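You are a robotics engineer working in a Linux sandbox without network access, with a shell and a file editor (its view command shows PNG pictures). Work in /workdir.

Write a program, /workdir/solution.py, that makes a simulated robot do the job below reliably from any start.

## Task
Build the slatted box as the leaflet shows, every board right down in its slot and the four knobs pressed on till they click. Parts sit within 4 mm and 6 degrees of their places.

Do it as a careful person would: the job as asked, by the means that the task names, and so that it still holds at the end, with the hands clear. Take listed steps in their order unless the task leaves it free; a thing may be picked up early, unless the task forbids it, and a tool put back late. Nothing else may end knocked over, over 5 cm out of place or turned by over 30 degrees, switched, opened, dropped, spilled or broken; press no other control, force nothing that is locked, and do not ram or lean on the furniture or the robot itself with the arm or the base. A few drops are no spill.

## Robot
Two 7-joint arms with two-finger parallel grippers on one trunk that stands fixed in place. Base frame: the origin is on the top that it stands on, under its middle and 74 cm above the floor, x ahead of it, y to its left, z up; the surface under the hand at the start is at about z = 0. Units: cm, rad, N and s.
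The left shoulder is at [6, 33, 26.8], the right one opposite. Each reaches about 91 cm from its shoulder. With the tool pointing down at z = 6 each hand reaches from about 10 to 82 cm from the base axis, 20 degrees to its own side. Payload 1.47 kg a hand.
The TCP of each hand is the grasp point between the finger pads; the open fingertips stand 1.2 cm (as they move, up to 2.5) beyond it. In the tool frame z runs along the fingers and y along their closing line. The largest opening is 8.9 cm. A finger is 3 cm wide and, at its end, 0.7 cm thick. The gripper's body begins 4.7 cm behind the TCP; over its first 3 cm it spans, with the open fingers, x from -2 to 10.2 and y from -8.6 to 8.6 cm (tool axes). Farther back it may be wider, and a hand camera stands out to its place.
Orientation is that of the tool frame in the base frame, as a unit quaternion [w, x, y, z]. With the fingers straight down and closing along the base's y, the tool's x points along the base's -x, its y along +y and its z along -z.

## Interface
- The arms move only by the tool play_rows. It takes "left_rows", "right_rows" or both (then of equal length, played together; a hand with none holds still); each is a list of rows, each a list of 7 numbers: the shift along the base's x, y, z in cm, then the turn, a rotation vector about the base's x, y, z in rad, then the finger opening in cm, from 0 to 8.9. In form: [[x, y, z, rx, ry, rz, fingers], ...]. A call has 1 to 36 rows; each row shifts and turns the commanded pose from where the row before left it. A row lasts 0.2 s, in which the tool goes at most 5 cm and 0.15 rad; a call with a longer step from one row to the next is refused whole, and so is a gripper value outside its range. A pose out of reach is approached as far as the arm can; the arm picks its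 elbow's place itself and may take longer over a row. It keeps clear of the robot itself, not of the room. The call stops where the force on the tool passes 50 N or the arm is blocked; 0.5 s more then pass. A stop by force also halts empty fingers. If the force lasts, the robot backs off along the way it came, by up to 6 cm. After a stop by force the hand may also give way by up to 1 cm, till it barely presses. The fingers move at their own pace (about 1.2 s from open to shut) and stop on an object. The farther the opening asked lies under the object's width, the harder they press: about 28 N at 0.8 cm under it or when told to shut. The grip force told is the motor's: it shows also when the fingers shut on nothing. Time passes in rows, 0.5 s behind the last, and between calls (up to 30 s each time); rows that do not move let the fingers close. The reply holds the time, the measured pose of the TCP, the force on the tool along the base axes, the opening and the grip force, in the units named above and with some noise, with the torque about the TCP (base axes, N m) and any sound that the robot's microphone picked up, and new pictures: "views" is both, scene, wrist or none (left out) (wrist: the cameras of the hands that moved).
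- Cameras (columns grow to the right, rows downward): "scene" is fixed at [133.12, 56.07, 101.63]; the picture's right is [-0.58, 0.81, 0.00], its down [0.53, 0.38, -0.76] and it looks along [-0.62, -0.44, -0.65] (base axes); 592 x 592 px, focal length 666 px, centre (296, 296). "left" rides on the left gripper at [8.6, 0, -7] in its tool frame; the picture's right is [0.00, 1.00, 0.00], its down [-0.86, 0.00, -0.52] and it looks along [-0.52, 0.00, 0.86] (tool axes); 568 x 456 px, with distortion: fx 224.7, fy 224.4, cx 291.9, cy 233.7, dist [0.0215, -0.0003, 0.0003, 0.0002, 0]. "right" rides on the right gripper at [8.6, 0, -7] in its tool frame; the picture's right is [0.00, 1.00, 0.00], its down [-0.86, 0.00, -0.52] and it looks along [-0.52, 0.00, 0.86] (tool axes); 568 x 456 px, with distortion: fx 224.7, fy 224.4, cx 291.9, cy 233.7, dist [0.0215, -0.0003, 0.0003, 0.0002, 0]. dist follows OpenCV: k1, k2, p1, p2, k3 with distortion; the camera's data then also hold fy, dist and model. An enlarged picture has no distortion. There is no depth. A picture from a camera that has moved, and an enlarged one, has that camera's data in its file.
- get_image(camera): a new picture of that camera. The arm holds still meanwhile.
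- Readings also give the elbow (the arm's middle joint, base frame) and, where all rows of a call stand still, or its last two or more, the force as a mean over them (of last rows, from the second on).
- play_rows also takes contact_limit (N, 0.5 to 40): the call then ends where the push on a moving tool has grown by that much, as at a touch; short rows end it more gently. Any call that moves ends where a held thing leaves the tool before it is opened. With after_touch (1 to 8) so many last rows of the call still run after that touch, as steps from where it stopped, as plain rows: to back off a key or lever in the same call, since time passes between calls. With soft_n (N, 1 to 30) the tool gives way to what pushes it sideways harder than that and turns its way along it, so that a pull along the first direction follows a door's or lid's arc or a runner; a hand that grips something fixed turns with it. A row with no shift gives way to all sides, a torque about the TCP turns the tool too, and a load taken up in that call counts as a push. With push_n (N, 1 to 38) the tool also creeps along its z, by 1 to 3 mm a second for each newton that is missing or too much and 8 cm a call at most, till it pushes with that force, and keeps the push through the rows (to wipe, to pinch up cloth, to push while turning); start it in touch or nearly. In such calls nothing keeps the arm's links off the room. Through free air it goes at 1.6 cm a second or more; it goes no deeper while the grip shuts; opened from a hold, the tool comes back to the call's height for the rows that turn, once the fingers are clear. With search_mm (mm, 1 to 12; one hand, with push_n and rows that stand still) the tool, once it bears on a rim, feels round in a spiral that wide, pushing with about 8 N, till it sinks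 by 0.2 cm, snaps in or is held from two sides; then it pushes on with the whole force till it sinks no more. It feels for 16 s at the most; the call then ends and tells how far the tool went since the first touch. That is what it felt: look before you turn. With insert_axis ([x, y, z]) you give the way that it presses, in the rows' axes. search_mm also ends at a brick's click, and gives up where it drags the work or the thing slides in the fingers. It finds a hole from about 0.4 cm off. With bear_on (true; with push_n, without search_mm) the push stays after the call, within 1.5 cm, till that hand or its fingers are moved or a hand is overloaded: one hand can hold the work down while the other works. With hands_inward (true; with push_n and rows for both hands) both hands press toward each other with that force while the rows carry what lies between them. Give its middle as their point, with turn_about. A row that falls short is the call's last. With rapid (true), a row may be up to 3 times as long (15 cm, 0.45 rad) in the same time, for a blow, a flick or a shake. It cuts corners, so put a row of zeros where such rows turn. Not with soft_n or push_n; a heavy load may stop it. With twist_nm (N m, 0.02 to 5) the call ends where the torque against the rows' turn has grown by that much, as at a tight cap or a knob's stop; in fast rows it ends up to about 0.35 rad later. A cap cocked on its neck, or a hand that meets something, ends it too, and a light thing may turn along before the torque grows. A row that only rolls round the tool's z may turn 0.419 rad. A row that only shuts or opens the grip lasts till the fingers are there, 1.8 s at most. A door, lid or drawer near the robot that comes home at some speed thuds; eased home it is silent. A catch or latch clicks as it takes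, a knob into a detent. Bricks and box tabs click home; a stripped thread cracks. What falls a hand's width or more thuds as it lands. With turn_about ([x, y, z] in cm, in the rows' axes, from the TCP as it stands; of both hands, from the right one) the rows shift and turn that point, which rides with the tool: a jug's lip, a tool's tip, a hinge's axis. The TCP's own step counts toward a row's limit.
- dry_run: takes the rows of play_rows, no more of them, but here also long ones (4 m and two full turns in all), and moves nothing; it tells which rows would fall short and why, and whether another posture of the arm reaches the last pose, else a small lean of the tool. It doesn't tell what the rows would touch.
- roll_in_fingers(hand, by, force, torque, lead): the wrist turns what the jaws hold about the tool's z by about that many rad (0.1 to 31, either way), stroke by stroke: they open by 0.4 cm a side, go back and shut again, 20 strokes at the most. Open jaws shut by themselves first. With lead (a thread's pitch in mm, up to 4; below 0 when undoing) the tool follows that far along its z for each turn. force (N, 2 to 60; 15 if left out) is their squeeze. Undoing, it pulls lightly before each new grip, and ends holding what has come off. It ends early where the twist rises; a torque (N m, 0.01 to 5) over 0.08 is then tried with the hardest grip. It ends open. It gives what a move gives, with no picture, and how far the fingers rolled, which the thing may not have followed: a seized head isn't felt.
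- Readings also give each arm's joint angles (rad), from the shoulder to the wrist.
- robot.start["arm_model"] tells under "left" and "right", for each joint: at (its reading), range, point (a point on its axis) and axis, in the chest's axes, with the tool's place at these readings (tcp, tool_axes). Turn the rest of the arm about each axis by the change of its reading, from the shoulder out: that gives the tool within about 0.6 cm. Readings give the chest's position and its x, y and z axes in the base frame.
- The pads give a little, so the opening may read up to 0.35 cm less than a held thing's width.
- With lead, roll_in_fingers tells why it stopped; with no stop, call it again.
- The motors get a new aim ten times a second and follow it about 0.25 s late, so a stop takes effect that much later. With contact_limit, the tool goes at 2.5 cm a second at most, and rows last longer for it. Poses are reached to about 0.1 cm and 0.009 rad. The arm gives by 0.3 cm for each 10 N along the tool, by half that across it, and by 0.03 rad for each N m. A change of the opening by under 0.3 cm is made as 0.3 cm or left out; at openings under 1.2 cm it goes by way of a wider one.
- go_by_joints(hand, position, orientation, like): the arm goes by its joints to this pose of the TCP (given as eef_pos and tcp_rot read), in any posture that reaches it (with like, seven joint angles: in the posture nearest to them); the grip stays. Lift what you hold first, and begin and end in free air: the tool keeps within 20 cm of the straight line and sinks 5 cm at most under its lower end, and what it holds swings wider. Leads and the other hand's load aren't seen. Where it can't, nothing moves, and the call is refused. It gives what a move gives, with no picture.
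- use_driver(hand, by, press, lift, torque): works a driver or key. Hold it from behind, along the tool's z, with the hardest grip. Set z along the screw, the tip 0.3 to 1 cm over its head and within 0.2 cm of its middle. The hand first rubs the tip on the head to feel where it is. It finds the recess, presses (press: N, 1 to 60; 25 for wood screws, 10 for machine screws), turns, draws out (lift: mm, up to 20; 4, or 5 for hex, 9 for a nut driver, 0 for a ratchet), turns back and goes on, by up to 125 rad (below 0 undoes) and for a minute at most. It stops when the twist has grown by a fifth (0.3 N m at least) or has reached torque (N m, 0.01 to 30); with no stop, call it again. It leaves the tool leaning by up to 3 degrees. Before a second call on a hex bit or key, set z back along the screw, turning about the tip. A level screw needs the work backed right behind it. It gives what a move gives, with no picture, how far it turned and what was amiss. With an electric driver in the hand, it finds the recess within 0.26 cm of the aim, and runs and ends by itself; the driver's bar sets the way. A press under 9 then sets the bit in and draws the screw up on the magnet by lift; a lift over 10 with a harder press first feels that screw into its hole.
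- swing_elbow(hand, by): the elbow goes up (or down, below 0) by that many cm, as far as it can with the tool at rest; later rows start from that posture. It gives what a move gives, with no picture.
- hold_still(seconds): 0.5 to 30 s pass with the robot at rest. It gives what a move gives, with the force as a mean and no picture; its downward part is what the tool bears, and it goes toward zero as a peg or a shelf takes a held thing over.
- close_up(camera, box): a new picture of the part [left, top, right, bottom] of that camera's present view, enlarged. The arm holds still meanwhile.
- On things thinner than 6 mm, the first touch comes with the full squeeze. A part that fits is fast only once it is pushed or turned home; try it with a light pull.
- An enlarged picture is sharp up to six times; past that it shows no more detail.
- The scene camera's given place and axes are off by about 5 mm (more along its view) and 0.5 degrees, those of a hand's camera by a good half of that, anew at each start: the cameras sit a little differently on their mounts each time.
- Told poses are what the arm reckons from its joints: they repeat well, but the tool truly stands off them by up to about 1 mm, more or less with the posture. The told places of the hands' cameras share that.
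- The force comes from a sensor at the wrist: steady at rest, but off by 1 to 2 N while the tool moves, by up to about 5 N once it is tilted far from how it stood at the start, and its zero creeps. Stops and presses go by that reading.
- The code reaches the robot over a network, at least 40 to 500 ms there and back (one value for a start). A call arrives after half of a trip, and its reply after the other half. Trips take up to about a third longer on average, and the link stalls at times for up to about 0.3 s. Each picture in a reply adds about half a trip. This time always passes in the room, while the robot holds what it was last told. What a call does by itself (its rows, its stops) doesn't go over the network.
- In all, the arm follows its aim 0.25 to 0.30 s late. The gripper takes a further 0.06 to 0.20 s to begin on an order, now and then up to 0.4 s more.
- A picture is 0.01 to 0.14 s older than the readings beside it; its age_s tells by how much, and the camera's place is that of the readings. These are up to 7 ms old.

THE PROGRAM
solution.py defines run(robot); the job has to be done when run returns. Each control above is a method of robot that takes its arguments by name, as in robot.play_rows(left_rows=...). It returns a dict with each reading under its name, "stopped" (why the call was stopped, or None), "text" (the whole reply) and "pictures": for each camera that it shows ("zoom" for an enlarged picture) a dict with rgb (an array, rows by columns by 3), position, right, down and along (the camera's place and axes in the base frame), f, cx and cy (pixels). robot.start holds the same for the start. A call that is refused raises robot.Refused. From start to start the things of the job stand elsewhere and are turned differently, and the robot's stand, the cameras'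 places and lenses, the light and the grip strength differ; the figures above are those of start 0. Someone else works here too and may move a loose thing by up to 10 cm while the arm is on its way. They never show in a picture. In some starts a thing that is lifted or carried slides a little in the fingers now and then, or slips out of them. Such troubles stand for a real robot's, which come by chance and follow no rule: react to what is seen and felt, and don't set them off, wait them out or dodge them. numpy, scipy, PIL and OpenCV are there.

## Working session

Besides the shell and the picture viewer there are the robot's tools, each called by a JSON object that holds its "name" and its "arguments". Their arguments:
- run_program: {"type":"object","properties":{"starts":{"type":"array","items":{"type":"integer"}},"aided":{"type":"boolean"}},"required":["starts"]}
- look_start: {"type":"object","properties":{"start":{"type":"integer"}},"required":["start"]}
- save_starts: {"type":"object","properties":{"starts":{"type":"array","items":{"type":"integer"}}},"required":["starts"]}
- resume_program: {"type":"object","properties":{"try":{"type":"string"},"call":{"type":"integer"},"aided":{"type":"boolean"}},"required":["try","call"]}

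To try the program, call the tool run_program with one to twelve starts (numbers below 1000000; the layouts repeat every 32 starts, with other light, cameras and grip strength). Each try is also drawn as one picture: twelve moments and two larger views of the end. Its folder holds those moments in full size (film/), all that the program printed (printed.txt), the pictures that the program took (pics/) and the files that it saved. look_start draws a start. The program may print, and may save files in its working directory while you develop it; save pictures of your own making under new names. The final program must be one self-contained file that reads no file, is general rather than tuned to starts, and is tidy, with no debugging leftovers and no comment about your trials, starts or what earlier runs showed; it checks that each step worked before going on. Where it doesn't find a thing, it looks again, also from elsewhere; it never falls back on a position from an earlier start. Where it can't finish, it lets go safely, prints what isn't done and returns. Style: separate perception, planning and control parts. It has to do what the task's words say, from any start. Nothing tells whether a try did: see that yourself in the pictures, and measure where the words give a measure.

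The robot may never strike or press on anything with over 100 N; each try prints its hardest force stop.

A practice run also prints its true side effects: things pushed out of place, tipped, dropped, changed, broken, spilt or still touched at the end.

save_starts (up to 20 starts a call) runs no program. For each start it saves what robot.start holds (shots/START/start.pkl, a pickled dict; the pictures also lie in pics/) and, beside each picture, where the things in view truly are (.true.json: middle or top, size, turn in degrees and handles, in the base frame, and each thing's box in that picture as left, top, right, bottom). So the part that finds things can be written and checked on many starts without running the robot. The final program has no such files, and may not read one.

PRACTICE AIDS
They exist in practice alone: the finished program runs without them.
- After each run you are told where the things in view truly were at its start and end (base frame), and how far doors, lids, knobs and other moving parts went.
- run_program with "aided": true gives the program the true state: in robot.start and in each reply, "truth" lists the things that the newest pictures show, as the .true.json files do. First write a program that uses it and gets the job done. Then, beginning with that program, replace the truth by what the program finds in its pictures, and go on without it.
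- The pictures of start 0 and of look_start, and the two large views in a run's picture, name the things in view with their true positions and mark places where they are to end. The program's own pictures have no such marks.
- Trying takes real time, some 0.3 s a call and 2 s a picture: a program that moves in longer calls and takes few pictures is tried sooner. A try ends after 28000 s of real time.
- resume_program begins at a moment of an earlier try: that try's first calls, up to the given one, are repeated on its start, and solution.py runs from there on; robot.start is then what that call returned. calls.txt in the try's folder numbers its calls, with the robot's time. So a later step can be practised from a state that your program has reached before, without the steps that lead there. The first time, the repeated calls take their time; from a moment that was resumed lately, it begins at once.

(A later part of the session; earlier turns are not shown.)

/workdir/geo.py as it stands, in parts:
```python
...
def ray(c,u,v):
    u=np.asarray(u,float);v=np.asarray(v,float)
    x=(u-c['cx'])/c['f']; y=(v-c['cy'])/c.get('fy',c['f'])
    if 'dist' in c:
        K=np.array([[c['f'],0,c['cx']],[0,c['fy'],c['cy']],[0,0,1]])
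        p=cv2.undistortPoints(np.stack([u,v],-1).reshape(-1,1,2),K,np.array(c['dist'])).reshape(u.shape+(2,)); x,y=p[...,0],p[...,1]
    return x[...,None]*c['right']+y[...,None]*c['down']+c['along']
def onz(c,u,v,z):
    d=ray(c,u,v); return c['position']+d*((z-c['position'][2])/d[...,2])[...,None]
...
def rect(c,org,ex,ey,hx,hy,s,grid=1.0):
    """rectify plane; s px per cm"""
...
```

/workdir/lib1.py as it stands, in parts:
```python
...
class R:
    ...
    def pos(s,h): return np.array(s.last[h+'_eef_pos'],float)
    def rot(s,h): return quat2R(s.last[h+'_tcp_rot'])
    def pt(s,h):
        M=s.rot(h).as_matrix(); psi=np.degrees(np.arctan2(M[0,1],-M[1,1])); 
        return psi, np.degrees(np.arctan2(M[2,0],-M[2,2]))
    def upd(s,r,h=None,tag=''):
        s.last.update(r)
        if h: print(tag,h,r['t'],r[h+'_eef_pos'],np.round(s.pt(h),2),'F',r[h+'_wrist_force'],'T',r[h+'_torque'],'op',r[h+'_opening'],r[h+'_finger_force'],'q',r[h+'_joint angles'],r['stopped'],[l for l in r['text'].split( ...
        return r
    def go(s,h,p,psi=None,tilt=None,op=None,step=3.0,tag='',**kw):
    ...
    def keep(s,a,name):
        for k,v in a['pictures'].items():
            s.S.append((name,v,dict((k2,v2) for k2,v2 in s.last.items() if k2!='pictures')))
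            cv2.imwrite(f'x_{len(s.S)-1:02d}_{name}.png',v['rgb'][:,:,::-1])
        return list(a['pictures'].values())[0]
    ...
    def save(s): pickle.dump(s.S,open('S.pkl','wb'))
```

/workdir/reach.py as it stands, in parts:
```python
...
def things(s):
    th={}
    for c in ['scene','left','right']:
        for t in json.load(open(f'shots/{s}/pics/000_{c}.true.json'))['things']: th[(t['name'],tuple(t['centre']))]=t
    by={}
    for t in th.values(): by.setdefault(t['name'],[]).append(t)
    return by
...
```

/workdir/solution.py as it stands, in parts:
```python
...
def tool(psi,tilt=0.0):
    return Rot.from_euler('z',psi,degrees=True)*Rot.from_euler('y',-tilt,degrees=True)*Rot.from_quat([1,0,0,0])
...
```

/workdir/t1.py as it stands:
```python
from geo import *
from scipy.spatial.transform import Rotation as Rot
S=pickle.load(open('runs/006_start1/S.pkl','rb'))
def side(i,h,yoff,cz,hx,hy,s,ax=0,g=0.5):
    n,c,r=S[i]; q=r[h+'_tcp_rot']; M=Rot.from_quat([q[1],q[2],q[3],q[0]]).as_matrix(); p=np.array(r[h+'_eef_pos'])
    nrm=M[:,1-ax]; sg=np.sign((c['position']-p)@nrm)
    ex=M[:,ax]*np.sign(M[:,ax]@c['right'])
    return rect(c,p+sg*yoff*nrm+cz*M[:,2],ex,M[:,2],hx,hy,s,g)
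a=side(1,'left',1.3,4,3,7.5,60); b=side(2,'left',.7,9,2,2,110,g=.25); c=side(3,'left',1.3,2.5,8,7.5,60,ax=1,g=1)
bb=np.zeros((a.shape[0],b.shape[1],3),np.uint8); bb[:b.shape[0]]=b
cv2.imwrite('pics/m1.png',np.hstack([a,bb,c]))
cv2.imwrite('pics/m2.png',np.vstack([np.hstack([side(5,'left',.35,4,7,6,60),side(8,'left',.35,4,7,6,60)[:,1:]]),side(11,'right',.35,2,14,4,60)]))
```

```bash
cd /workdir; cat > t2.py <<'E'
from geo import *
import json
def load(p):
    c=json.load(open(p+'.json')); c={k:(np.array(v) if isinstance(v,list) else v) for k,v in c.items()}; c['rgb']=cv2.imread(p+'.png')[:,:,::-1]; return c
c=load('runs/004_start5/pics/005_zoom')
A=onz(c,60,313,0.);B=onz(c,377,588,0.);C=onz(c,538,495,0.)
print(A,B,C,np.linalg.norm(B-A),np.linalg.norm(C-B))
e=(B-A)/np.linalg.norm(B-A); d=ray(c,207,25); T=c['position']+d*((A-c['position'])@e)/(d@e); print(T,np.linalg.norm(T-A),np.degrees(np.arcsin((T-A)[2]/np.linalg.norm(T-A))))
u=(T-A)/np.linalg.norm(T-A)
im=rect(c,(A+B)/2+u*17,e,-u,23,19,20,2)
cv2.imwrite('pics/m1.png',im)
ims=[]
for s in range(32):
    d=pickle.load(open(f'shots/{s}/start.pkl','rb'))
    c=d['pictures']['scene']
    from reach import things
    y=things(s)['mortised floor board'][0]['centre'][1]
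    ims.append(rect(c,[28,-3,0],[0,1,0],[1,0,0],45,22,4.5,10))
cv2.imwrite('pics/m2.png',np.vstack([np.hstack(ims[i*4:i*4+4]) for i in range(8)]))
E
python3 t2.py
```

```text
[ 25.39039702 -21.08381866   0.        ] [28.45755349 20.80524675  0.        ] [ 9.71012229 22.685086    0.        ] 42.00120533637828 18.84144293695042
[ 10.18626837 -19.97055817  26.47607838] 30.551392820738716 60.06681665538819
```

View /workdir/pics/m1.png

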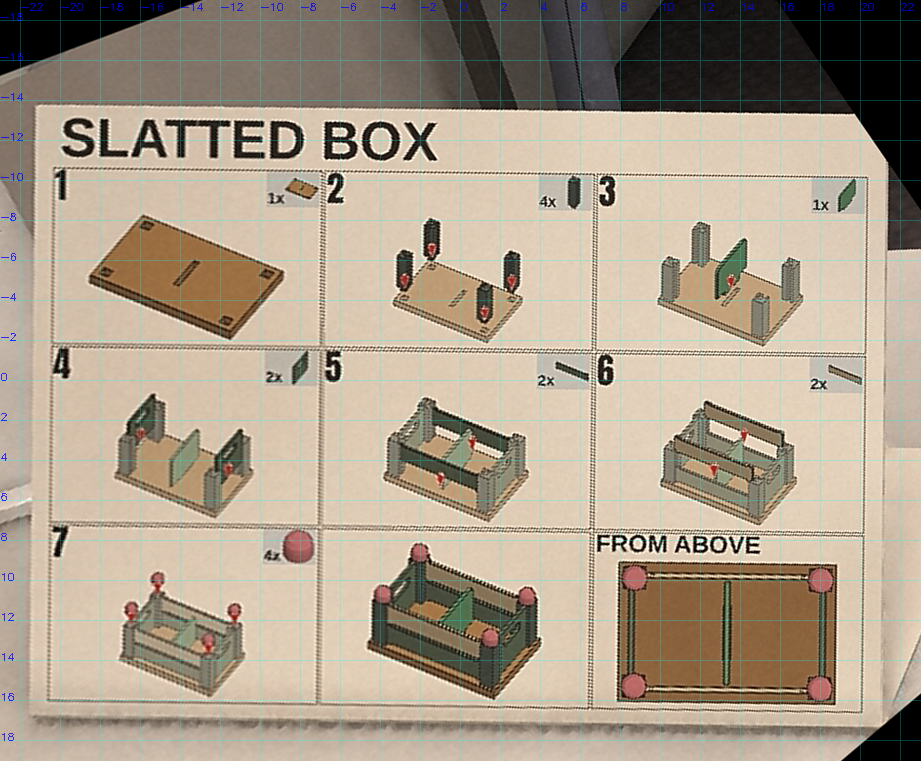

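View /workdir/pics/m2.png

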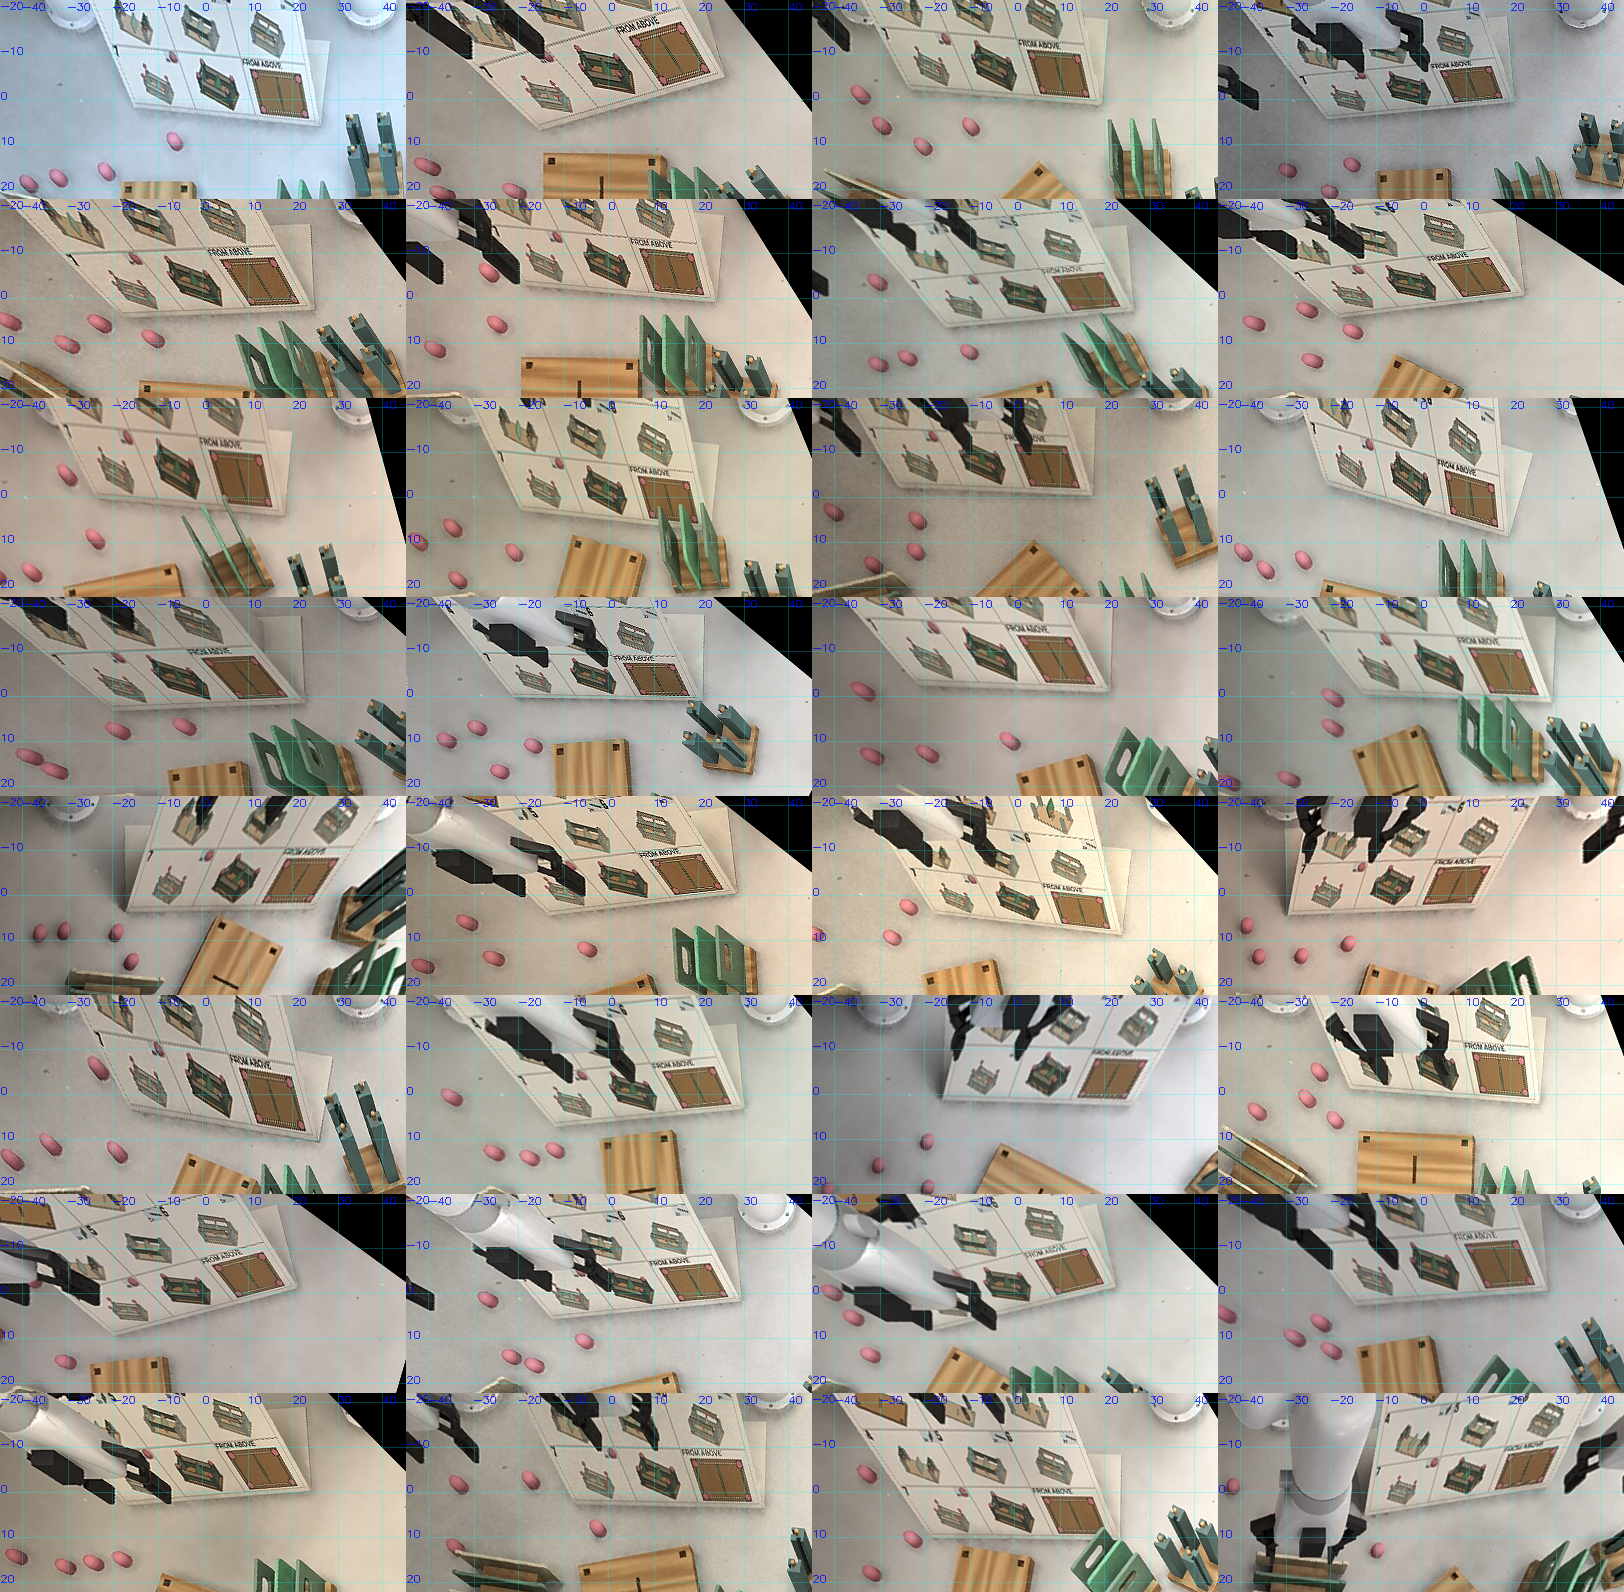

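```bash
mkdir -p /workdir/src; cd /workdir; cat > src/a_geometry.py <<'E'
"""Builds the slatted box: posts, divider, end boards, green slats, cream slats, knobs.

Lengths are in cm, angles in degrees unless said otherwise; poses are 4x4 matrices in the base frame.
The parts of this file: geometry, the kit, perception, planning, control, the job.
"""
import itertools
from dataclasses import dataclass

import cv2
import numpy as np
from scipy.ndimage import gaussian_filter1d
from scipy.spatial import ConvexHull
from scipy.spatial.transform import Rotation


# ======================================================================================================
# Geometry
# ======================================================================================================

def wrap(angle):
    return (angle + 180.0) % 360.0 - 180.0


def frame(position=(0, 0, 0), yaw=0.0, pitch=0.0, roll=0.0):
    pose = np.eye(4)
    pose[:3, :3] = Rotation.from_euler("ZYX", [yaw, pitch, roll], degrees=True).as_matrix()
    pose[:3, 3] = position
    return pose


def small_motion(step):
    """The pose of a shift step[:3] and a turn step[3:] (a rotation vector, rad)."""
    pose = np.eye(4)
    pose[:3, :3] = Rotation.from_rotvec(step[3:]).as_matrix()
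    pose[:3, 3] = step[:3]
    return pose


def inverse(pose):
    return np.linalg.inv(pose)


def apply(pose, points):
    return np.asarray(points, float) @ pose[:3, :3].T + pose[:3, 3]


def shifted(pose, shift):
    moved = pose.copy()
    moved[:3, 3] += shift
    return moved


def at_height(pose, z):
    return shifted(pose, (0, 0, z - pose[2, 3]))


def yaw_of(pose):
    return np.degrees(np.arctan2(pose[1, 0], pose[0, 0]))


def lean_of(pose):
    return np.degrees(np.arccos(np.clip(pose[2, 2], -1, 1)))


def turn_between(first, second):
    """The rotation vector (base axes, rad) that turns the first pose into the second."""
    return Rotation.from_matrix(second[:3, :3] @ first[:3, :3].T).as_rotvec()


def tool_pose(position, heading, tilt=0.0):
    """The tool pointing down with its camera toward `heading`, the fingers tilted that way by `tilt`."""
    return frame(position, heading, -tilt, 180.0)


def heading_of(tool):
    return np.degrees(np.arctan2(tool[0, 1], -tool[1, 1]))


def tilt_of(tool):
    return np.degrees(np.arctan2(tool[2, 0], -tool[2, 2]))


class Solid:
    """A convex body of one colour."""

    def __init__(self, corners, colour):
        hull = ConvexHull(np.asarray(corners, float))
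        self.corners = hull.points[hull.vertices]
        self.planes = np.unique(np.round(hull.equations, 6), axis=0)
        self.colour = colour
        self.centre = (self.corners.min(0) + self.corners.max(0)) / 2
        self.radius = np.linalg.norm(self.corners - self.centre, axis=1).max()

    def distance(self, points):
        """How far points lie outside the nearest face; below zero inside."""
        return (points @ self.planes[:, :3].T + self.planes[:, 3]).max(1)

    def entry(self, origin, rays):
        """How far unit rays go from the origin till they meet the body; infinite where they miss it."""
        depth = np.full(len(rays), np.inf)
        offset = self.centre - origin
        near = np.flatnonzero(offset @ offset - np.maximum(rays @ offset, 0) ** 2 <= self.radius ** 2)
        if len(near):
            slope = rays[near] @ self.planes[:, :3].T
            slope[np.abs(slope) < 1e-9] = 1e-9
            reach = -(self.planes[:, :3] @ origin + self.planes[:, 3]) / slope
            enter = np.where(slope < 0, reach, -np.inf).max(1)
            leave = np.where(slope > 0, reach, np.inf).min(1)
            depth[near] = np.where((enter < leave) & (enter > 0), enter, np.inf)
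        return depth


def block(xs, ys, zs, colour, top_bevel=0.0):
    corners = [(x, y, z) for x in xs for y in ys for z in (zs[0], zs[1] - top_bevel)]
    corners += [(x, y, zs[1]) for x in (xs[0] + top_bevel, xs[1] - top_bevel)
                for y in (ys[0] + top_bevel, ys[1] - top_bevel)]
    return Solid(corners, colour)


def turned(profile, colour, sides=24):
    """A body of revolution about z from (radius, z) pairs."""
    angles = np.linspace(0, 2 * np.pi, sides, endpoint=False)
    return Solid([(r * np.cos(a), r * np.sin(a), z) for r, z in profile for a in angles], colour)


def plank(outline, colour, thickness=0.7, bevel=0.15):
    """A board in the xz plane with bevelled edges, from its convex outline (counter-clockwise)."""
    outline = np.asarray(outline, float)
    along = np.roll(outline, -1, 0) - outline
    inward = np.column_stack([-along[:, 1], along[:, 0]]) / np.linalg.norm(along, axis=1)[:, None]
    before = np.roll(inward, 1, 0)
    face = outline + bevel * (inward + before) / (1 + (inward * before).sum(1))[:, None]
    return Solid([(x, side * y, z) for ring, y in ((outline, thickness / 2 - bevel), (face, thickness / 2))
                  for x, z in ring for side in (-1, 1)], colour)


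def clipped_rectangle(xs, zs, cut):
    (x0, x1), (z0, z1) = xs, zs
    return [(x0 + cut, z0), (x1 - cut, z0), (x1, z0 + cut), (x1, z1 - cut),
            (x1 - cut, z1), (x0 + cut, z1), (x0, z1 - cut), (x0, z0 + cut)]
E
cat > src/b_kit.py <<'E'


# ======================================================================================================
# The kit: shapes of the parts (origin under the middle, x along them) and their places in the box
# ======================================================================================================

FLOOR_TOP = 1.8
MORTISE_X, MORTISE_Y = 10.7, 6.2
GROOVE_OFFSET = 0.28          # the grooves lie this far outward of the middle of a post
POST_TENON, POST_TOP, PIN_TOP = 1.2, 10.6, 11.5
DIVIDER_TENON = 1.2
BOARD_HEIGHT, SLAT_HEIGHT = 9.2, 4.6
KNOB_RADIUS, KNOB_HEIGHT = 1.45, 2.3
CORNERS = ((-1, -1, 0), (1, -1, 90), (1, 1, 180), (-1, 1, 270))   # with the yaw that faces the grooves in


def post_shape(grooved):
    sections = [((-1.3, 1.3), (-1.3, 1.3))]
    if grooved:
        sections = [((-1.3, 0.6), (-1.3, 0.6)), ((-1.3, 1.3), (-1.3, -0.7)), ((-1.3, -0.7), (-1.3, 1.3)),
                    ((0.15, 1.3), (0.15, 1.3))]
    return [block(xs, ys, (POST_TENON, POST_TOP), "teal", 0.06) for xs, ys in sections] + [
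        turned([(0.4, POST_TOP), (0.4, PIN_TOP - 0.12), (0.3, PIN_TOP)], "wood"),
        block((-0.69, 0.69), (-0.69, 0.69), (0, POST_TENON), "tenon")]


def divider_shape():
    arc = [(4.7 + 1.2 * np.cos(a), 8.0 + 1.2 * np.sin(a)) for a in np.linspace(0, np.pi / 2, 6)]
    outline = [(-5.9, DIVIDER_TENON), (5.9, DIVIDER_TENON)] + arc + [(-x, z) for x, z in arc[::-1]]
    return [plank(outline, "mint"), block((-2.97, 2.97), (-0.33, 0.33), (0, DIVIDER_TENON), "mint")]


def slat_shape(colour):
    ears = [plank(clipped_rectangle(xs, (0, SLAT_HEIGHT), 0.38), colour) for xs in ((-10, -8.45), (8.45, 10))]
    return ears + [plank([(-9.5, 0.3), (9.5, 0.3), (9.5, 4.3), (-9.5, 4.3)], colour)]


def knob_shape():
    dome = [(KNOB_RADIUS * np.cos(a), 1.15 + 1.15 * np.sin(a)) for a in np.linspace(0, 1.45, 7)]
    return [turned([(KNOB_RADIUS, 0)] + dome, "pink")]


def leaflet_shape():
    """The sheet on its stand (origin in the middle of its foot, x out of it) and the larger prints on it."""
    slope = np.radians(60)

    def on_sheet(outline, colour):
        return Solid([(lift - up * np.cos(slope), across, up * np.sin(slope))
                      for across, up in outline for lift in (0.02, 0.1)], colour)

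    stand = Solid([(x, y, z) for x, z in ((0, 0), (-15.3, 26.5), (-19, 0)) for y in (-21, 21)], "plain")
    return [stand,
            on_sheet([(8, 0.9), (18.8, 0.9), (18.8, 7.9), (8, 7.9)], "wood"),
            on_sheet([(-15.8, 25.2), (-8.8, 22.5), (-11.4, 19.3), (-18.5, 22.1)], "wood"),
            on_sheet([(-8.8, 8.7), (-8.1, 8.0), (-7.4, 8.7), (-8.1, 9.4)], "pink")]


SHAPES = {
    "floor": [block((-12.5, 12.5), (-8, 8), (0, FLOOR_TOP), "wood")],
    "post": post_shape(grooved=True),
    "unread post": post_shape(grooved=False),
    "divider": divider_shape(),
    "end board": [plank(clipped_rectangle((-5.5, 5.5), (0, BOARD_HEIGHT), 0.4), "sage")],
    "green slat": slat_shape("sage"),
    "cream slat": slat_shape("cream"),
    "knob": knob_shape(),
    "post holder": [block((-5.2, 5.2), (-5.2, 5.2), (0, 2.2), "wood")],
    "board holder": [block((-5, 5), (-6, 6), (0, 2.4), "wood")],
    "slat holder": [block((-6, 6), (-8, 8), (0, 2.4), "wood")],
    "leaflet": leaflet_shape(),
}

# The holes of the floor board: middle and half sizes.
FLOOR_HOLES = [((sx * MORTISE_X, sy * MORTISE_Y), (0.735, 0.735)) for sx, sy, _ in CORNERS]
FLOOR_HOLES += [((0, 0), (0.39, 3.03))]


class Thing:
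    """Something on the table or in a hand, and where it is believed to be."""

    def __init__(self, kind, pose, solids=None):
        self.kind = kind
        self.pose = pose
        self.own_solids = solids
        self.support = None       # the holder or floor board that it stands in
        self.seat = None          # its place in the box, if it is in one

    @property
    def solids(self):
        return self.own_solids or SHAPES[self.kind]

    @property
    def position(self):
        return self.pose[:3, 3]

    def corners(self):
        return apply(self.pose, np.vstack([solid.corners for solid in self.solids]))

    def distance(self, points):
        local = apply(inverse(self.pose), points)
        return np.min([solid.distance(local) for solid in self.solids], axis=0)


def fingertip_reach(opening):
    """How far the fingertips stand beyond the TCP; the fingers swing on 5.5 cm links."""
    return np.sqrt(5.5 ** 2 - (opening / 2 - 0.89) ** 2) - 3.0


def hand_shape(opening):
    """The gripper with its camera and wrist, in the tool frame."""
    tip, inner = fingertip_reach(opening), opening / 2
    solids = [Solid([(x * depth, y * width, z) for depth, width, z in ((2.1, 5.0, -4.7), (3.8, 5.6, -14))
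                     for x in (-1, 1) for y in (-1, 1)], "hand"),
              turned([(4.5, -14), (6.0, -20), (6.0, -32)], "hand", sides=10),
              block((-7, -3), (-2.5, 2.5), (-16, -10), "hand")]
    for side in (-1, 1):
        solids += [block((-1.62, 1.62), sorted((side * inner, side * (inner + 0.72))), (tip - 4.6, tip), "hand"),
                   block((-1.1, 1.1), sorted((side * inner, side * (inner + 1.42))), (tip - 4.6, tip - 1.25), "hand"),
                   Solid([(x, side * y, z) for x in (-1.75, 1.75)
                          for y, z in ((inner, tip - 4), (inner + 1.9, tip - 4), (inner + 4.4, tip - 6.2),
                                       (max(inner + 4.4, 6.8), -6.5), (5, -9), (1, -7), (inner, tip - 6))], "hand")]
    return solids


CAMERA_HOUSING = block((6.6, 10.4), (-1.6, 1.6), (-12, -4.7), "hand")
E
cat > build.py <<'E'
import glob,sys
src=''.join(open(f).read() for f in sorted(glob.glob('/workdir/src/[a-y]_*.py')))
open('/workdir/core.py','w').write(src)
extra=''.join('\n\n'+open(f).read() for f in sys.argv[1:] if f!='-')
if len(sys.argv)>1: open('/workdir/solution.py','w').write(src+extra)
E
python3 build.py; cat > stats.py <<'E'
from core import *
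import pickle,json,geo
from reach import things
def world(s):
    by=things(s); out=[]
    for n,l in by.items():
        if n=='side slat':
            l=sorted(l,key=lambda t:t['centre'][0])
        for i,t in enumerate(l):
            k={'mortised floor board':'floor','corner post':'post','side slat':['cream slat','green slat'][i%2],'end board':'end board','divider board':'divider','post knob':'knob'}.get(n)
            if k: out.append(Thing(k,frame([*t['centre'][:2],t['foot_top_z'][0]],t['yaw'])))
    for h,ks in (('post holder',['post']),('board holder',['divider']),('slat holder',['cream slat','green slat'])):
        m=[t for t in out if t.kind in ks]; p=np.mean([t.position for t in m],0); out.append(Thing(h,frame([p[0],p[1],0],yaw_of(m[0].pose))))
    return out
def labels(c,th):
    H,W=c['rgb'].shape[:2]; u,v=np.meshgrid(np.arange(W),np.arange(H)); r=geo.ray(c,u.ravel(),v.ravel()); r/=np.linalg.norm(r,axis=1)[:,None]
    D=np.full(len(r),np.inf); L=np.full(len(r),'',object)
    for t in th:
        I=inverse(t.pose); o=apply(I,c['position']); rr=r@I[:3,:3].T
        for s in t.solids:
            d=s.entry(o,rr); m=d<D; D[m]=d[m]; L[m]=s.colour
    P=c['position']+r*(-c['position'][2]/r[:,2])[:,None]
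    L[(L=='')&(P[:,0]>38)&(P[:,0]<70)&(abs(P[:,1])<55)]='table'
    return L.reshape(H,W)
if __name__=='__main__':
    data=[]
    for s in range(32):
        d=pickle.load(open(f'shots/{s}/start.pkl','rb')); th=world(s)
        for cam in ('scene','left','right'):
            c=d['pictures'][cam]; L=labels(c,th)
            if cam!='scene': L[255:]=''
            o={}
            for k in ('table','wood','teal','sage','mint','cream','pink'):
                m=cv2.erode((L==k).astype(np.uint8),np.ones((7,7) if k not in('cream',) else (5,5),np.uint8))>0
                if m.sum()>10: o[k]=cv2.blur(c['rgb'],(2,2))[m].astype(float)
            data.append((s,cam,o))
    pickle.dump(data,open('colours.pkl','wb'))
E
time python3 stats.py; cat > t3.py <<'E'
import pickle,numpy as np,cv2
data=pickle.load(open('colours.pkl','rb'))
col={'table':(128,128,128),'wood':(0,128,255),'teal':(160,110,0),'sage':(0,110,0),'mint':(0,255,0),'cream':(0,220,220),'pink':(200,0,255)}
im=np.full((900,1800,3),255,np.uint8)
rng=np.random.default_rng(0)
allk={}
for s,cam,o in data:
    if 'table' not in o: continue
    w=np.median(o['table'],0)
    if s<8: print(s,cam,w)
    for k,v in o.items():
        x=np.log((v+4)/(w+4)); f=np.column_stack([x[:,0]-x[:,1],x[:,2]-x[:,1],x[:,1]]); allk.setdefault(k,[]).append(np.median(f,0))
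        for a,b,l in f[rng.integers(len(f),size=60)]:
            cv2.circle(im,(int(450+a*450),int(300-b*500)),1,col[k],-1); cv2.circle(im,(int(1350+a*450),int(150-l*300)),1,col[k],-1)
for g in np.arange(-1,1.01,.2):
    for off in (0,900): cv2.line(im,(int(off+450+g*450),0),(int(off+450+g*450),900),(220,220,220)); cv2.putText(im,'%.1f'%g,(int(off+450+g*450),12),0,.4,0)
    cv2.line(im,(0,int(300-g*500)),(900,int(300-g*500)),(220,220,220)); cv2.putText(im,'%.1f'%g,(0,int(300-g*500)),0,.4,0)
for g in np.arange(-2.5,.6,.5): cv2.line(im,(900,int(150-g*300)),(1800,int(150-g*300)),(220,220,220)); cv2.putText(im,'%.1f'%g,(900,int(150-g*300)),0,.4,0)
for k,v in allk.items(): print(k,np.round(np.percentile(v,[5,50,95],axis=0).T,2).tolist())
cv2.imwrite('pics/m1.png',im)
E
python3 t3.py
```

```text
0 scene [205. 226. 246.]
0 left [204. 195. 195.]
0 right [213. 211. 213.]
1 scene [203. 194. 183.]
1 left [223. 217. 208.]
1 right [181. 176. 164.]
2 scene [211. 206. 189.]
2 left [214. 214. 205.]
2 right [203. 192. 176.]
3 scene [180. 181. 184.]
3 left [154. 154. 154.]
3 right [150. 149. 151.]
4 scene [207. 193. 178.]
4 left [178. 166. 154.]
4 right [206. 193. 179.]
5 scene [215. 198. 181.]
5 left [185. 166. 151.]
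5 right [173. 164. 153.]
6 scene [193. 192. 182.]
6 left [183. 175. 160.]
6 right [187. 177. 161.]
7 scene [204. 197. 185.]
7 left [216. 199. 183.]
7 right [214. 202. 185.]
table [[-0.01, -0.0, 0.0], [-0.0, 0.0, 0.01], [0.0, 0.0, 0.0]]
wood [[0.2, 0.21, 0.22], [-0.35, -0.32, -0.29], [-0.46, -0.31, -0.09]]
teal [[-0.25, -0.22, -0.19], [-0.09, -0.05, -0.02], [-1.24, -0.87, -0.63]]
sage [[-0.27, -0.2, -0.15], [-0.25, -0.18, -0.13], [-1.16, -0.82, -0.49]]
mint [[-0.45, -0.41, -0.36], [-0.33, -0.27, -0.18], [-1.02, -0.74, -0.21]]
cream [[0.03, 0.06, 0.1], [-0.18, -0.15, -0.09], [-0.81, -0.44, -0.11]]
pink [[0.14, 0.43, 0.45], [0.03, 0.11, 0.12], [-0.75, -0.44, -0.27]]
real	0m16.932s
user	0m31.940s
sys	0m1.079s
```

View /workdir/pics/m1.png

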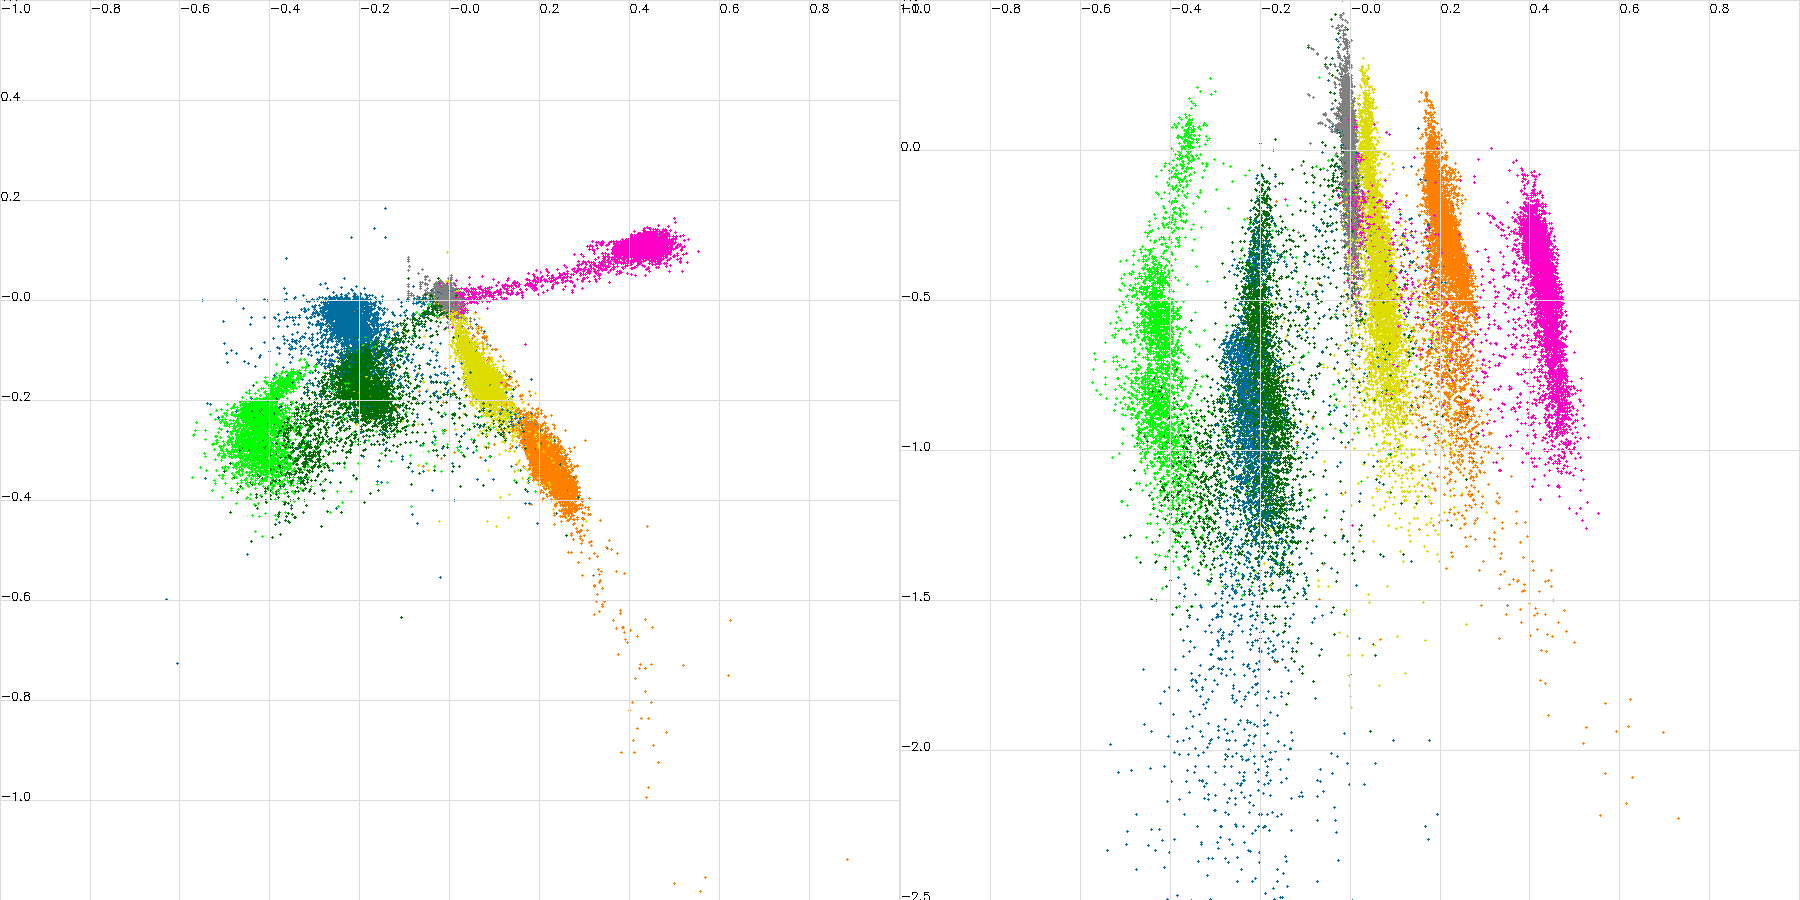

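```bash
cd /workdir; cat lib1.py > solution.py; cat >> solution.py <<'E'
import time
def run(robot):
    r=R(robot); t0=time.time()
    T={}
    for t in robot.start['truth']: T.setdefault(t['name'],[]).append(t)
    import io,contextlib
    with contextlib.redirect_stdout(io.StringIO()):
      for h,y in (('left',27),('right',-27)):
        r.go(h,[54,y,36],0,5)
        r.keep(robot.close_up(camera=h,box=[0,0,568,456]),'survey_'+h)
    def dry(h,p,psi,tilt):
        p=np.array(p,float); q=np.array([p[0],p[1],22]); rv=(tool(psi,tilt)*r.rot(h).inv()).as_rotvec()
        a=robot.dry_run(**{h+'_rows':[list(q-r.pos(h))+list(rv)+[5],list(p-q)+[0,0,0,5]]})
        print(h,p,psi,tilt,a['text'][:330].replace('\n',' | '),[k for k in a if k not in('text','truth','pictures','stopped')])
    for x in (32,28,25,22):
        for tilt in (0,-15,-30): dry('right',[x,-31,2.7],0,tilt)
    for x in (74,76,78): dry('right',[x,-33,12],0,0)
    for x in (82,85): dry('right',[x,-33,12],0,20)
    for a in (120,140,160): dry('right',[50,-33,12],a,0)
    h='left'; r.go(h,[52,10,16],0,0); p0=r.pos(h)
    for d in [(0,0,0)]*2+[(0.04,0,0)]*8+[(0,0.04,0)]*8+[(0,0,-0.15)]*8+[(0,0,0.5),(0,0,-0.5)]*3:
        a=r.upd(robot.play_rows(left_rows=[list(d)+[0,0,0,8.9]])); print(d,np.round(r.pos(h)-p0,2),np.round(r.pt(h),2),a['left_joint angles'])
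    print(time.time()-t0)
    r.save()
E
```

```text
(no output)
```

{"name": "run_program", "arguments": {"starts": [3], "aided": true}}

```text
start 3: the program ran to its end; ended at 50 s after 57 calls; force stops 0; side effects: none; picture: runs/007_start3/film.png
truly, at the start (base frame, cm): mortised floor board middle [55.9, -4.5, 0.9], turned -178.0 degrees; corner post middle [43.9, 33.7, 6.8], turned 167.0 degrees; corner post middle [45.3, 39.8, 6.8], turned 77.0 degrees; corner post middle [39.2, 41.2, 6.8], turned 167.0 degrees; corner post middle [37.8, 35.1, 6.8], turned -103.0 degrees; side slat middle [57.5, -32.7, 2.8], turned 88.0 degrees; side slat middle [65.9, -33.0, 2.8], turned 88.0 degrees; side slat middle [61.7, -32.9, 2.8], turned 88.0 degrees; side slat middle [53.3, -32.5, 2.8], turned 88.0 degrees; end board middle [51.5, 17.9, 5.4], turned -165.0 degrees; end board middle [49.3, 26.3, 5.4], turned -165.0 degrees; divider board middle [50.4, 22.1, 5.4], turned -165.0 degrees; post knob middle [22.7, -29.0, 1.2], turned 96.0 degrees; post knob middle [42.9, -33.0, 1.2], turned 130.0 degrees; post knob middle [41.8, -18.6, 1.2], turned -82.0 degrees; post knob middle [47.8, -23.7, 1.2], turned 137.0 degrees
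truly, at the end (base frame, cm): mortised floor board middle [55.9, -4.5, 0.9], turned -178.0 degrees; corner post middle [43.9, 33.7, 6.8], turned 167.0 degrees; corner post middle [45.3, 39.8, 6.8], turned 77.0 degrees; corner post middle [39.2, 41.2, 6.8], turned 167.0 degrees; corner post middle [37.8, 35.1, 6.8], turned -103.0 degrees; side slat middle [57.5, -32.7, 2.8], turned 88.0 degrees; side slat middle [65.9, -33.0, 2.8], turned 88.0 degrees; side slat middle [61.7, -32.9, 2.8], turned 88.0 degrees; side slat middle [53.3, -32.5, 2.8], turned 88.0 degrees; end board middle [51.5, 17.9, 5.4], turned -165.0 degrees; end board middle [49.3, 26.3, 5.4], turned -165.0 degrees; divider board middle [50.4, 22.1, 5.4], turned -165.0 degrees; post knob middle [22.7, -29.0, 1.2], turned 96.0 degrees; post knob middle [42.9, -33.0, 1.2], turned 130.0 degrees; post knob middle [41.8, -18.6, 1.2], turned -82.0 degrees; post knob middle [47.8, -23.7, 1.2], turned 137.0 degrees
0.225, -0.042, 1.967, 0.009, 0.951, 0.457]
(0.04, 0, 0) [0.11 0.02 0.01] [0.11 0.11] [0.501, 0.225, -0.042, 1.965, 0.009, 0.951, 0.457]
(0.04, 0, 0) [ 0.17 -0.07  0.04] [0.11 0.11] [0.501, 0.229, -0.042, 1.962, 0.01, 0.951, 0.457]
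(0.04, 0, 0) [ 0.16 -0.06  0.03] [0.11 0.11] [0.501, 0.229, -0.042, 1.962, 0.01, 0.951, 0.457]
(0.04, 0, 0) [ 0.17 -0.06  0.03] [0.11 0.11] [0.501, 0.227, -0.042, 1.962, 0.01, 0.951, 0.457]
(0, 0.04, 0) [0.25 0.05 0.02] [0.11 0.11] [0.499, 0.229, -0.042, 1.962, 0.01, 0.951, 0.456]
(0, 0.04, 0) [0.24 0.04 0.01] [0.11 0.11] [0.499, 0.229, -0.042, 1.962, 0.01, 0.951, 0.456]
(0, 0.04, 0) [0.24 0.04 0.01] [0.11 0.11] [0.499, 0.229, -0.042, 1.962, 0.01, 0.951, 0.456]
(0, 0.04, 0) [0.29 0.12 0.01] [0.11 0.11] [0.499, 0.229, -0.044, 1.96, 0.01, 0.951, 0.452]
(0, 0.04, 0) [ 0.21  0.21 -0.03] [0.11 0.11] [0.499, 0.225, -0.044, 1.965, 0.01, 0.951, 0.452]
(0, 0.04, 0) [ 0.22  0.21 -0.01] [0.11 0.11] [0.499, 0.227, -0.044, 1.965, 0.01, 0.951, 0.452]
(0, 0.04, 0) [0.32 0.29 0.01] [0.11 0.11] [0.497, 0.227, -0.044, 1.963, 0.01, 0.951, 0.45]
(0, 0.04, 0) [0.31 0.28 0.01] [0.11 0.11] [0.497, 0.227, -0.044, 1.963, 0.01, 0.951, 0.45]
(0, 0, -0.15) [ 0.2   0.34 -0.11] [0.11 0.11] [0.497, 0.225, -0.044, 1.97, 0.01, 0.946, 0.45]
(0, 0, -0.15) [ 0.23  0.31 -0.31] [0.11 0.  ] [0.496, 0.229, -0.044, 1.97, 0.01, 0.942, 0.45]
(0, 0, -0.15) [ 0.22  0.33 -0.44] [0.11 0.11] [0.496, 0.23, -0.044, 1.972, 0.01, 0.939, 0.45]
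(0, 0, -0.15) [ 0.21  0.34 -0.54] [0.11 0.  ] [0.496, 0.232, -0.044, 1.974, 0.01, 0.935, 0.45]
(0, 0, -0.15) [ 0.2   0.31 -0.75] [0.11 0.  ] [0.496, 0.236, -0.044, 1.976, 0.01, 0.93, 0.449]
(0, 0, -0.15) [ 0.23  0.33 -0.85] [0.11 0.  ] [0.496, 0.236, -0.044, 1.977, 0.01, 0.929, 0.449]
(0, 0, -0.15) [ 0.25  0.33 -0.97] [0.11 0.  ] [0.496, 0.237, -0.044, 1.979, 0.01, 0.925, 0.449]
(0, 0, -0.15) [ 0.26  0.32 -1.19] [0.11 0.  ] [0.496, 0.243, -0.044, 1.981, 0.01, 0.92, 0.449]
(0, 0, 0.5) [ 0.23  0.34 -0.69] [0.11 0.11] [0.496, 0.234, -0.044, 1.976, 0.01, 0.932, 0.45]
(0, 0, -0.5) [ 0.29  0.31 -1.14] [0.11 0.11] [0.496, 0.241, -0.042, 1.979, 0.01, 0.922, 0.449]
(0, 0, 0.5) [ 0.24  0.34 -0.69] [0.11 0.11] [0.496, 0.234, -0.042, 1.976, 0.01, 0.932, 0.45]
(0, 0, -0.5) [ 0.29  0.32 -1.21] [0.11 0.  ] [0.494, 0.243, -0.042, 1.979, 0.01, 0.92, 0.449]
(0, 0, 0.5) [ 0.26  0.33 -0.67] [0.11 0.11] [0.494, 0.234, -0.042, 1.974, 0.01, 0.932, 0.45]
(0, 0, -0.5) [ 0.33  0.31 -1.16] [0.11 0.  ] [0.494, 0.243, -0.042, 1.979, 0.01, 0.922, 0.449]
40.94685649871826
```

```bash
cd /workdir; D=$(ls -d runs/*_start3 | tail -1); head -22 $D/printed.txt; cat > t4.py <<'E'
exec(open('t1.py').read().split("a=side")[0])
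cv2.imwrite('pics/m1.png',np.hstack([side(11,'right',0,-7,14,8,35,g=1),cv2.resize(side(16,'right',0,1.5,3,3,93.4,ax=1,g=.5),(561,561))]))
E
python3 t4.py
```

```text
right [ 32.  -31.    2.7] 0 0 every row is in reach ['every row is in reach']
right [ 32.  -31.    2.7] 0 -15 every row is in reach ['every row is in reach']
right [ 32.  -31.    2.7] 0 -30 every row is in reach ['every row is in reach']
right [ 28.  -31.    2.7] 0 0 every row is in reach ['every row is in reach']
right [ 28.  -31.    2.7] 0 -15 every row is in reach ['every row is in reach']
right [ 28.  -31.    2.7] 0 -30 every row is in reach ['every row is in reach']
right [ 25.  -31.    2.7] 0 0 every row is in reach ['every row is in reach']
right [ 25.  -31.    2.7] 0 -15 every row is in reach ['every row is in reach']
right [ 25.  -31.    2.7] 0 -30 every row is in reach ['every row is in reach']
right [ 22.  -31.    2.7] 0 0 right hand would fall short: row 2 (row 2: joint 2, 4 at its end (1 is at the shoulder); short by 3.7 cm and 0.0 rad; another posture of the arm reaches the last pose) ['right hand would fall short']
right [ 22.  -31.    2.7] 0 -15 every row is in reach ['every row is in reach']
right [ 22.  -31.    2.7] 0 -30 every row is in reach ['every row is in reach']
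right [ 74. -33.  12.] 0 0 every row is in reach ['every row is in reach']
right [ 76. -33.  12.] 0 0 right hand would fall short: row 1 (row 1: the arm is stretched; short by 0.9 cm and 0.0 rad; another posture of the arm reaches the last pose) ['right hand would fall short']
right [ 78. -33.  12.] 0 0 right hand would fall short: row 1, 2 (row 1: the arm is stretched; short by 3.4 cm and 0.017 rad; no clear posture reaches the last pose from here; it does with the tool turned by [0.0, -0.262, 0.0] rad about the base axes) ['right hand would fall short']
right [ 82. -33.  12.] 0 20 every row is in reach ['every row is in reach']
right [ 85. -33.  12.] 0 20 right hand would fall short: row 1 (row 1: the arm is stretched; short by 0.8 cm and 0.0 rad; another posture of the arm reaches the last pose) ['right hand would fall short']
right [ 50. -33.  12.] 120 0 every row is in reach ['every row is in reach']
right [ 50. -33.  12.] 140 0 every row is in reach ['every row is in reach']
right [ 50. -33.  12.] 160 0 every row is in reach ['every row is in reach']
 go [52. 10. 16.] -0.0 0.0 -> left 19.3 [52.14, 10.0, 15.91] [0.11 0.11] F [0.2, 0.3, 0.2] T [-0.04, 0.0, 0.0] op 8.89 0.1 q [0.503, 0.223, -0.042, 1.969, 0.009, 0.949, 0.459] None []
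(0, 0, 0) [-0.05  0.01  0.03] [0.11 0.11] [0.503, 0.222, -0.042, 1.97, 0.009, 0.949, 0.459]
```

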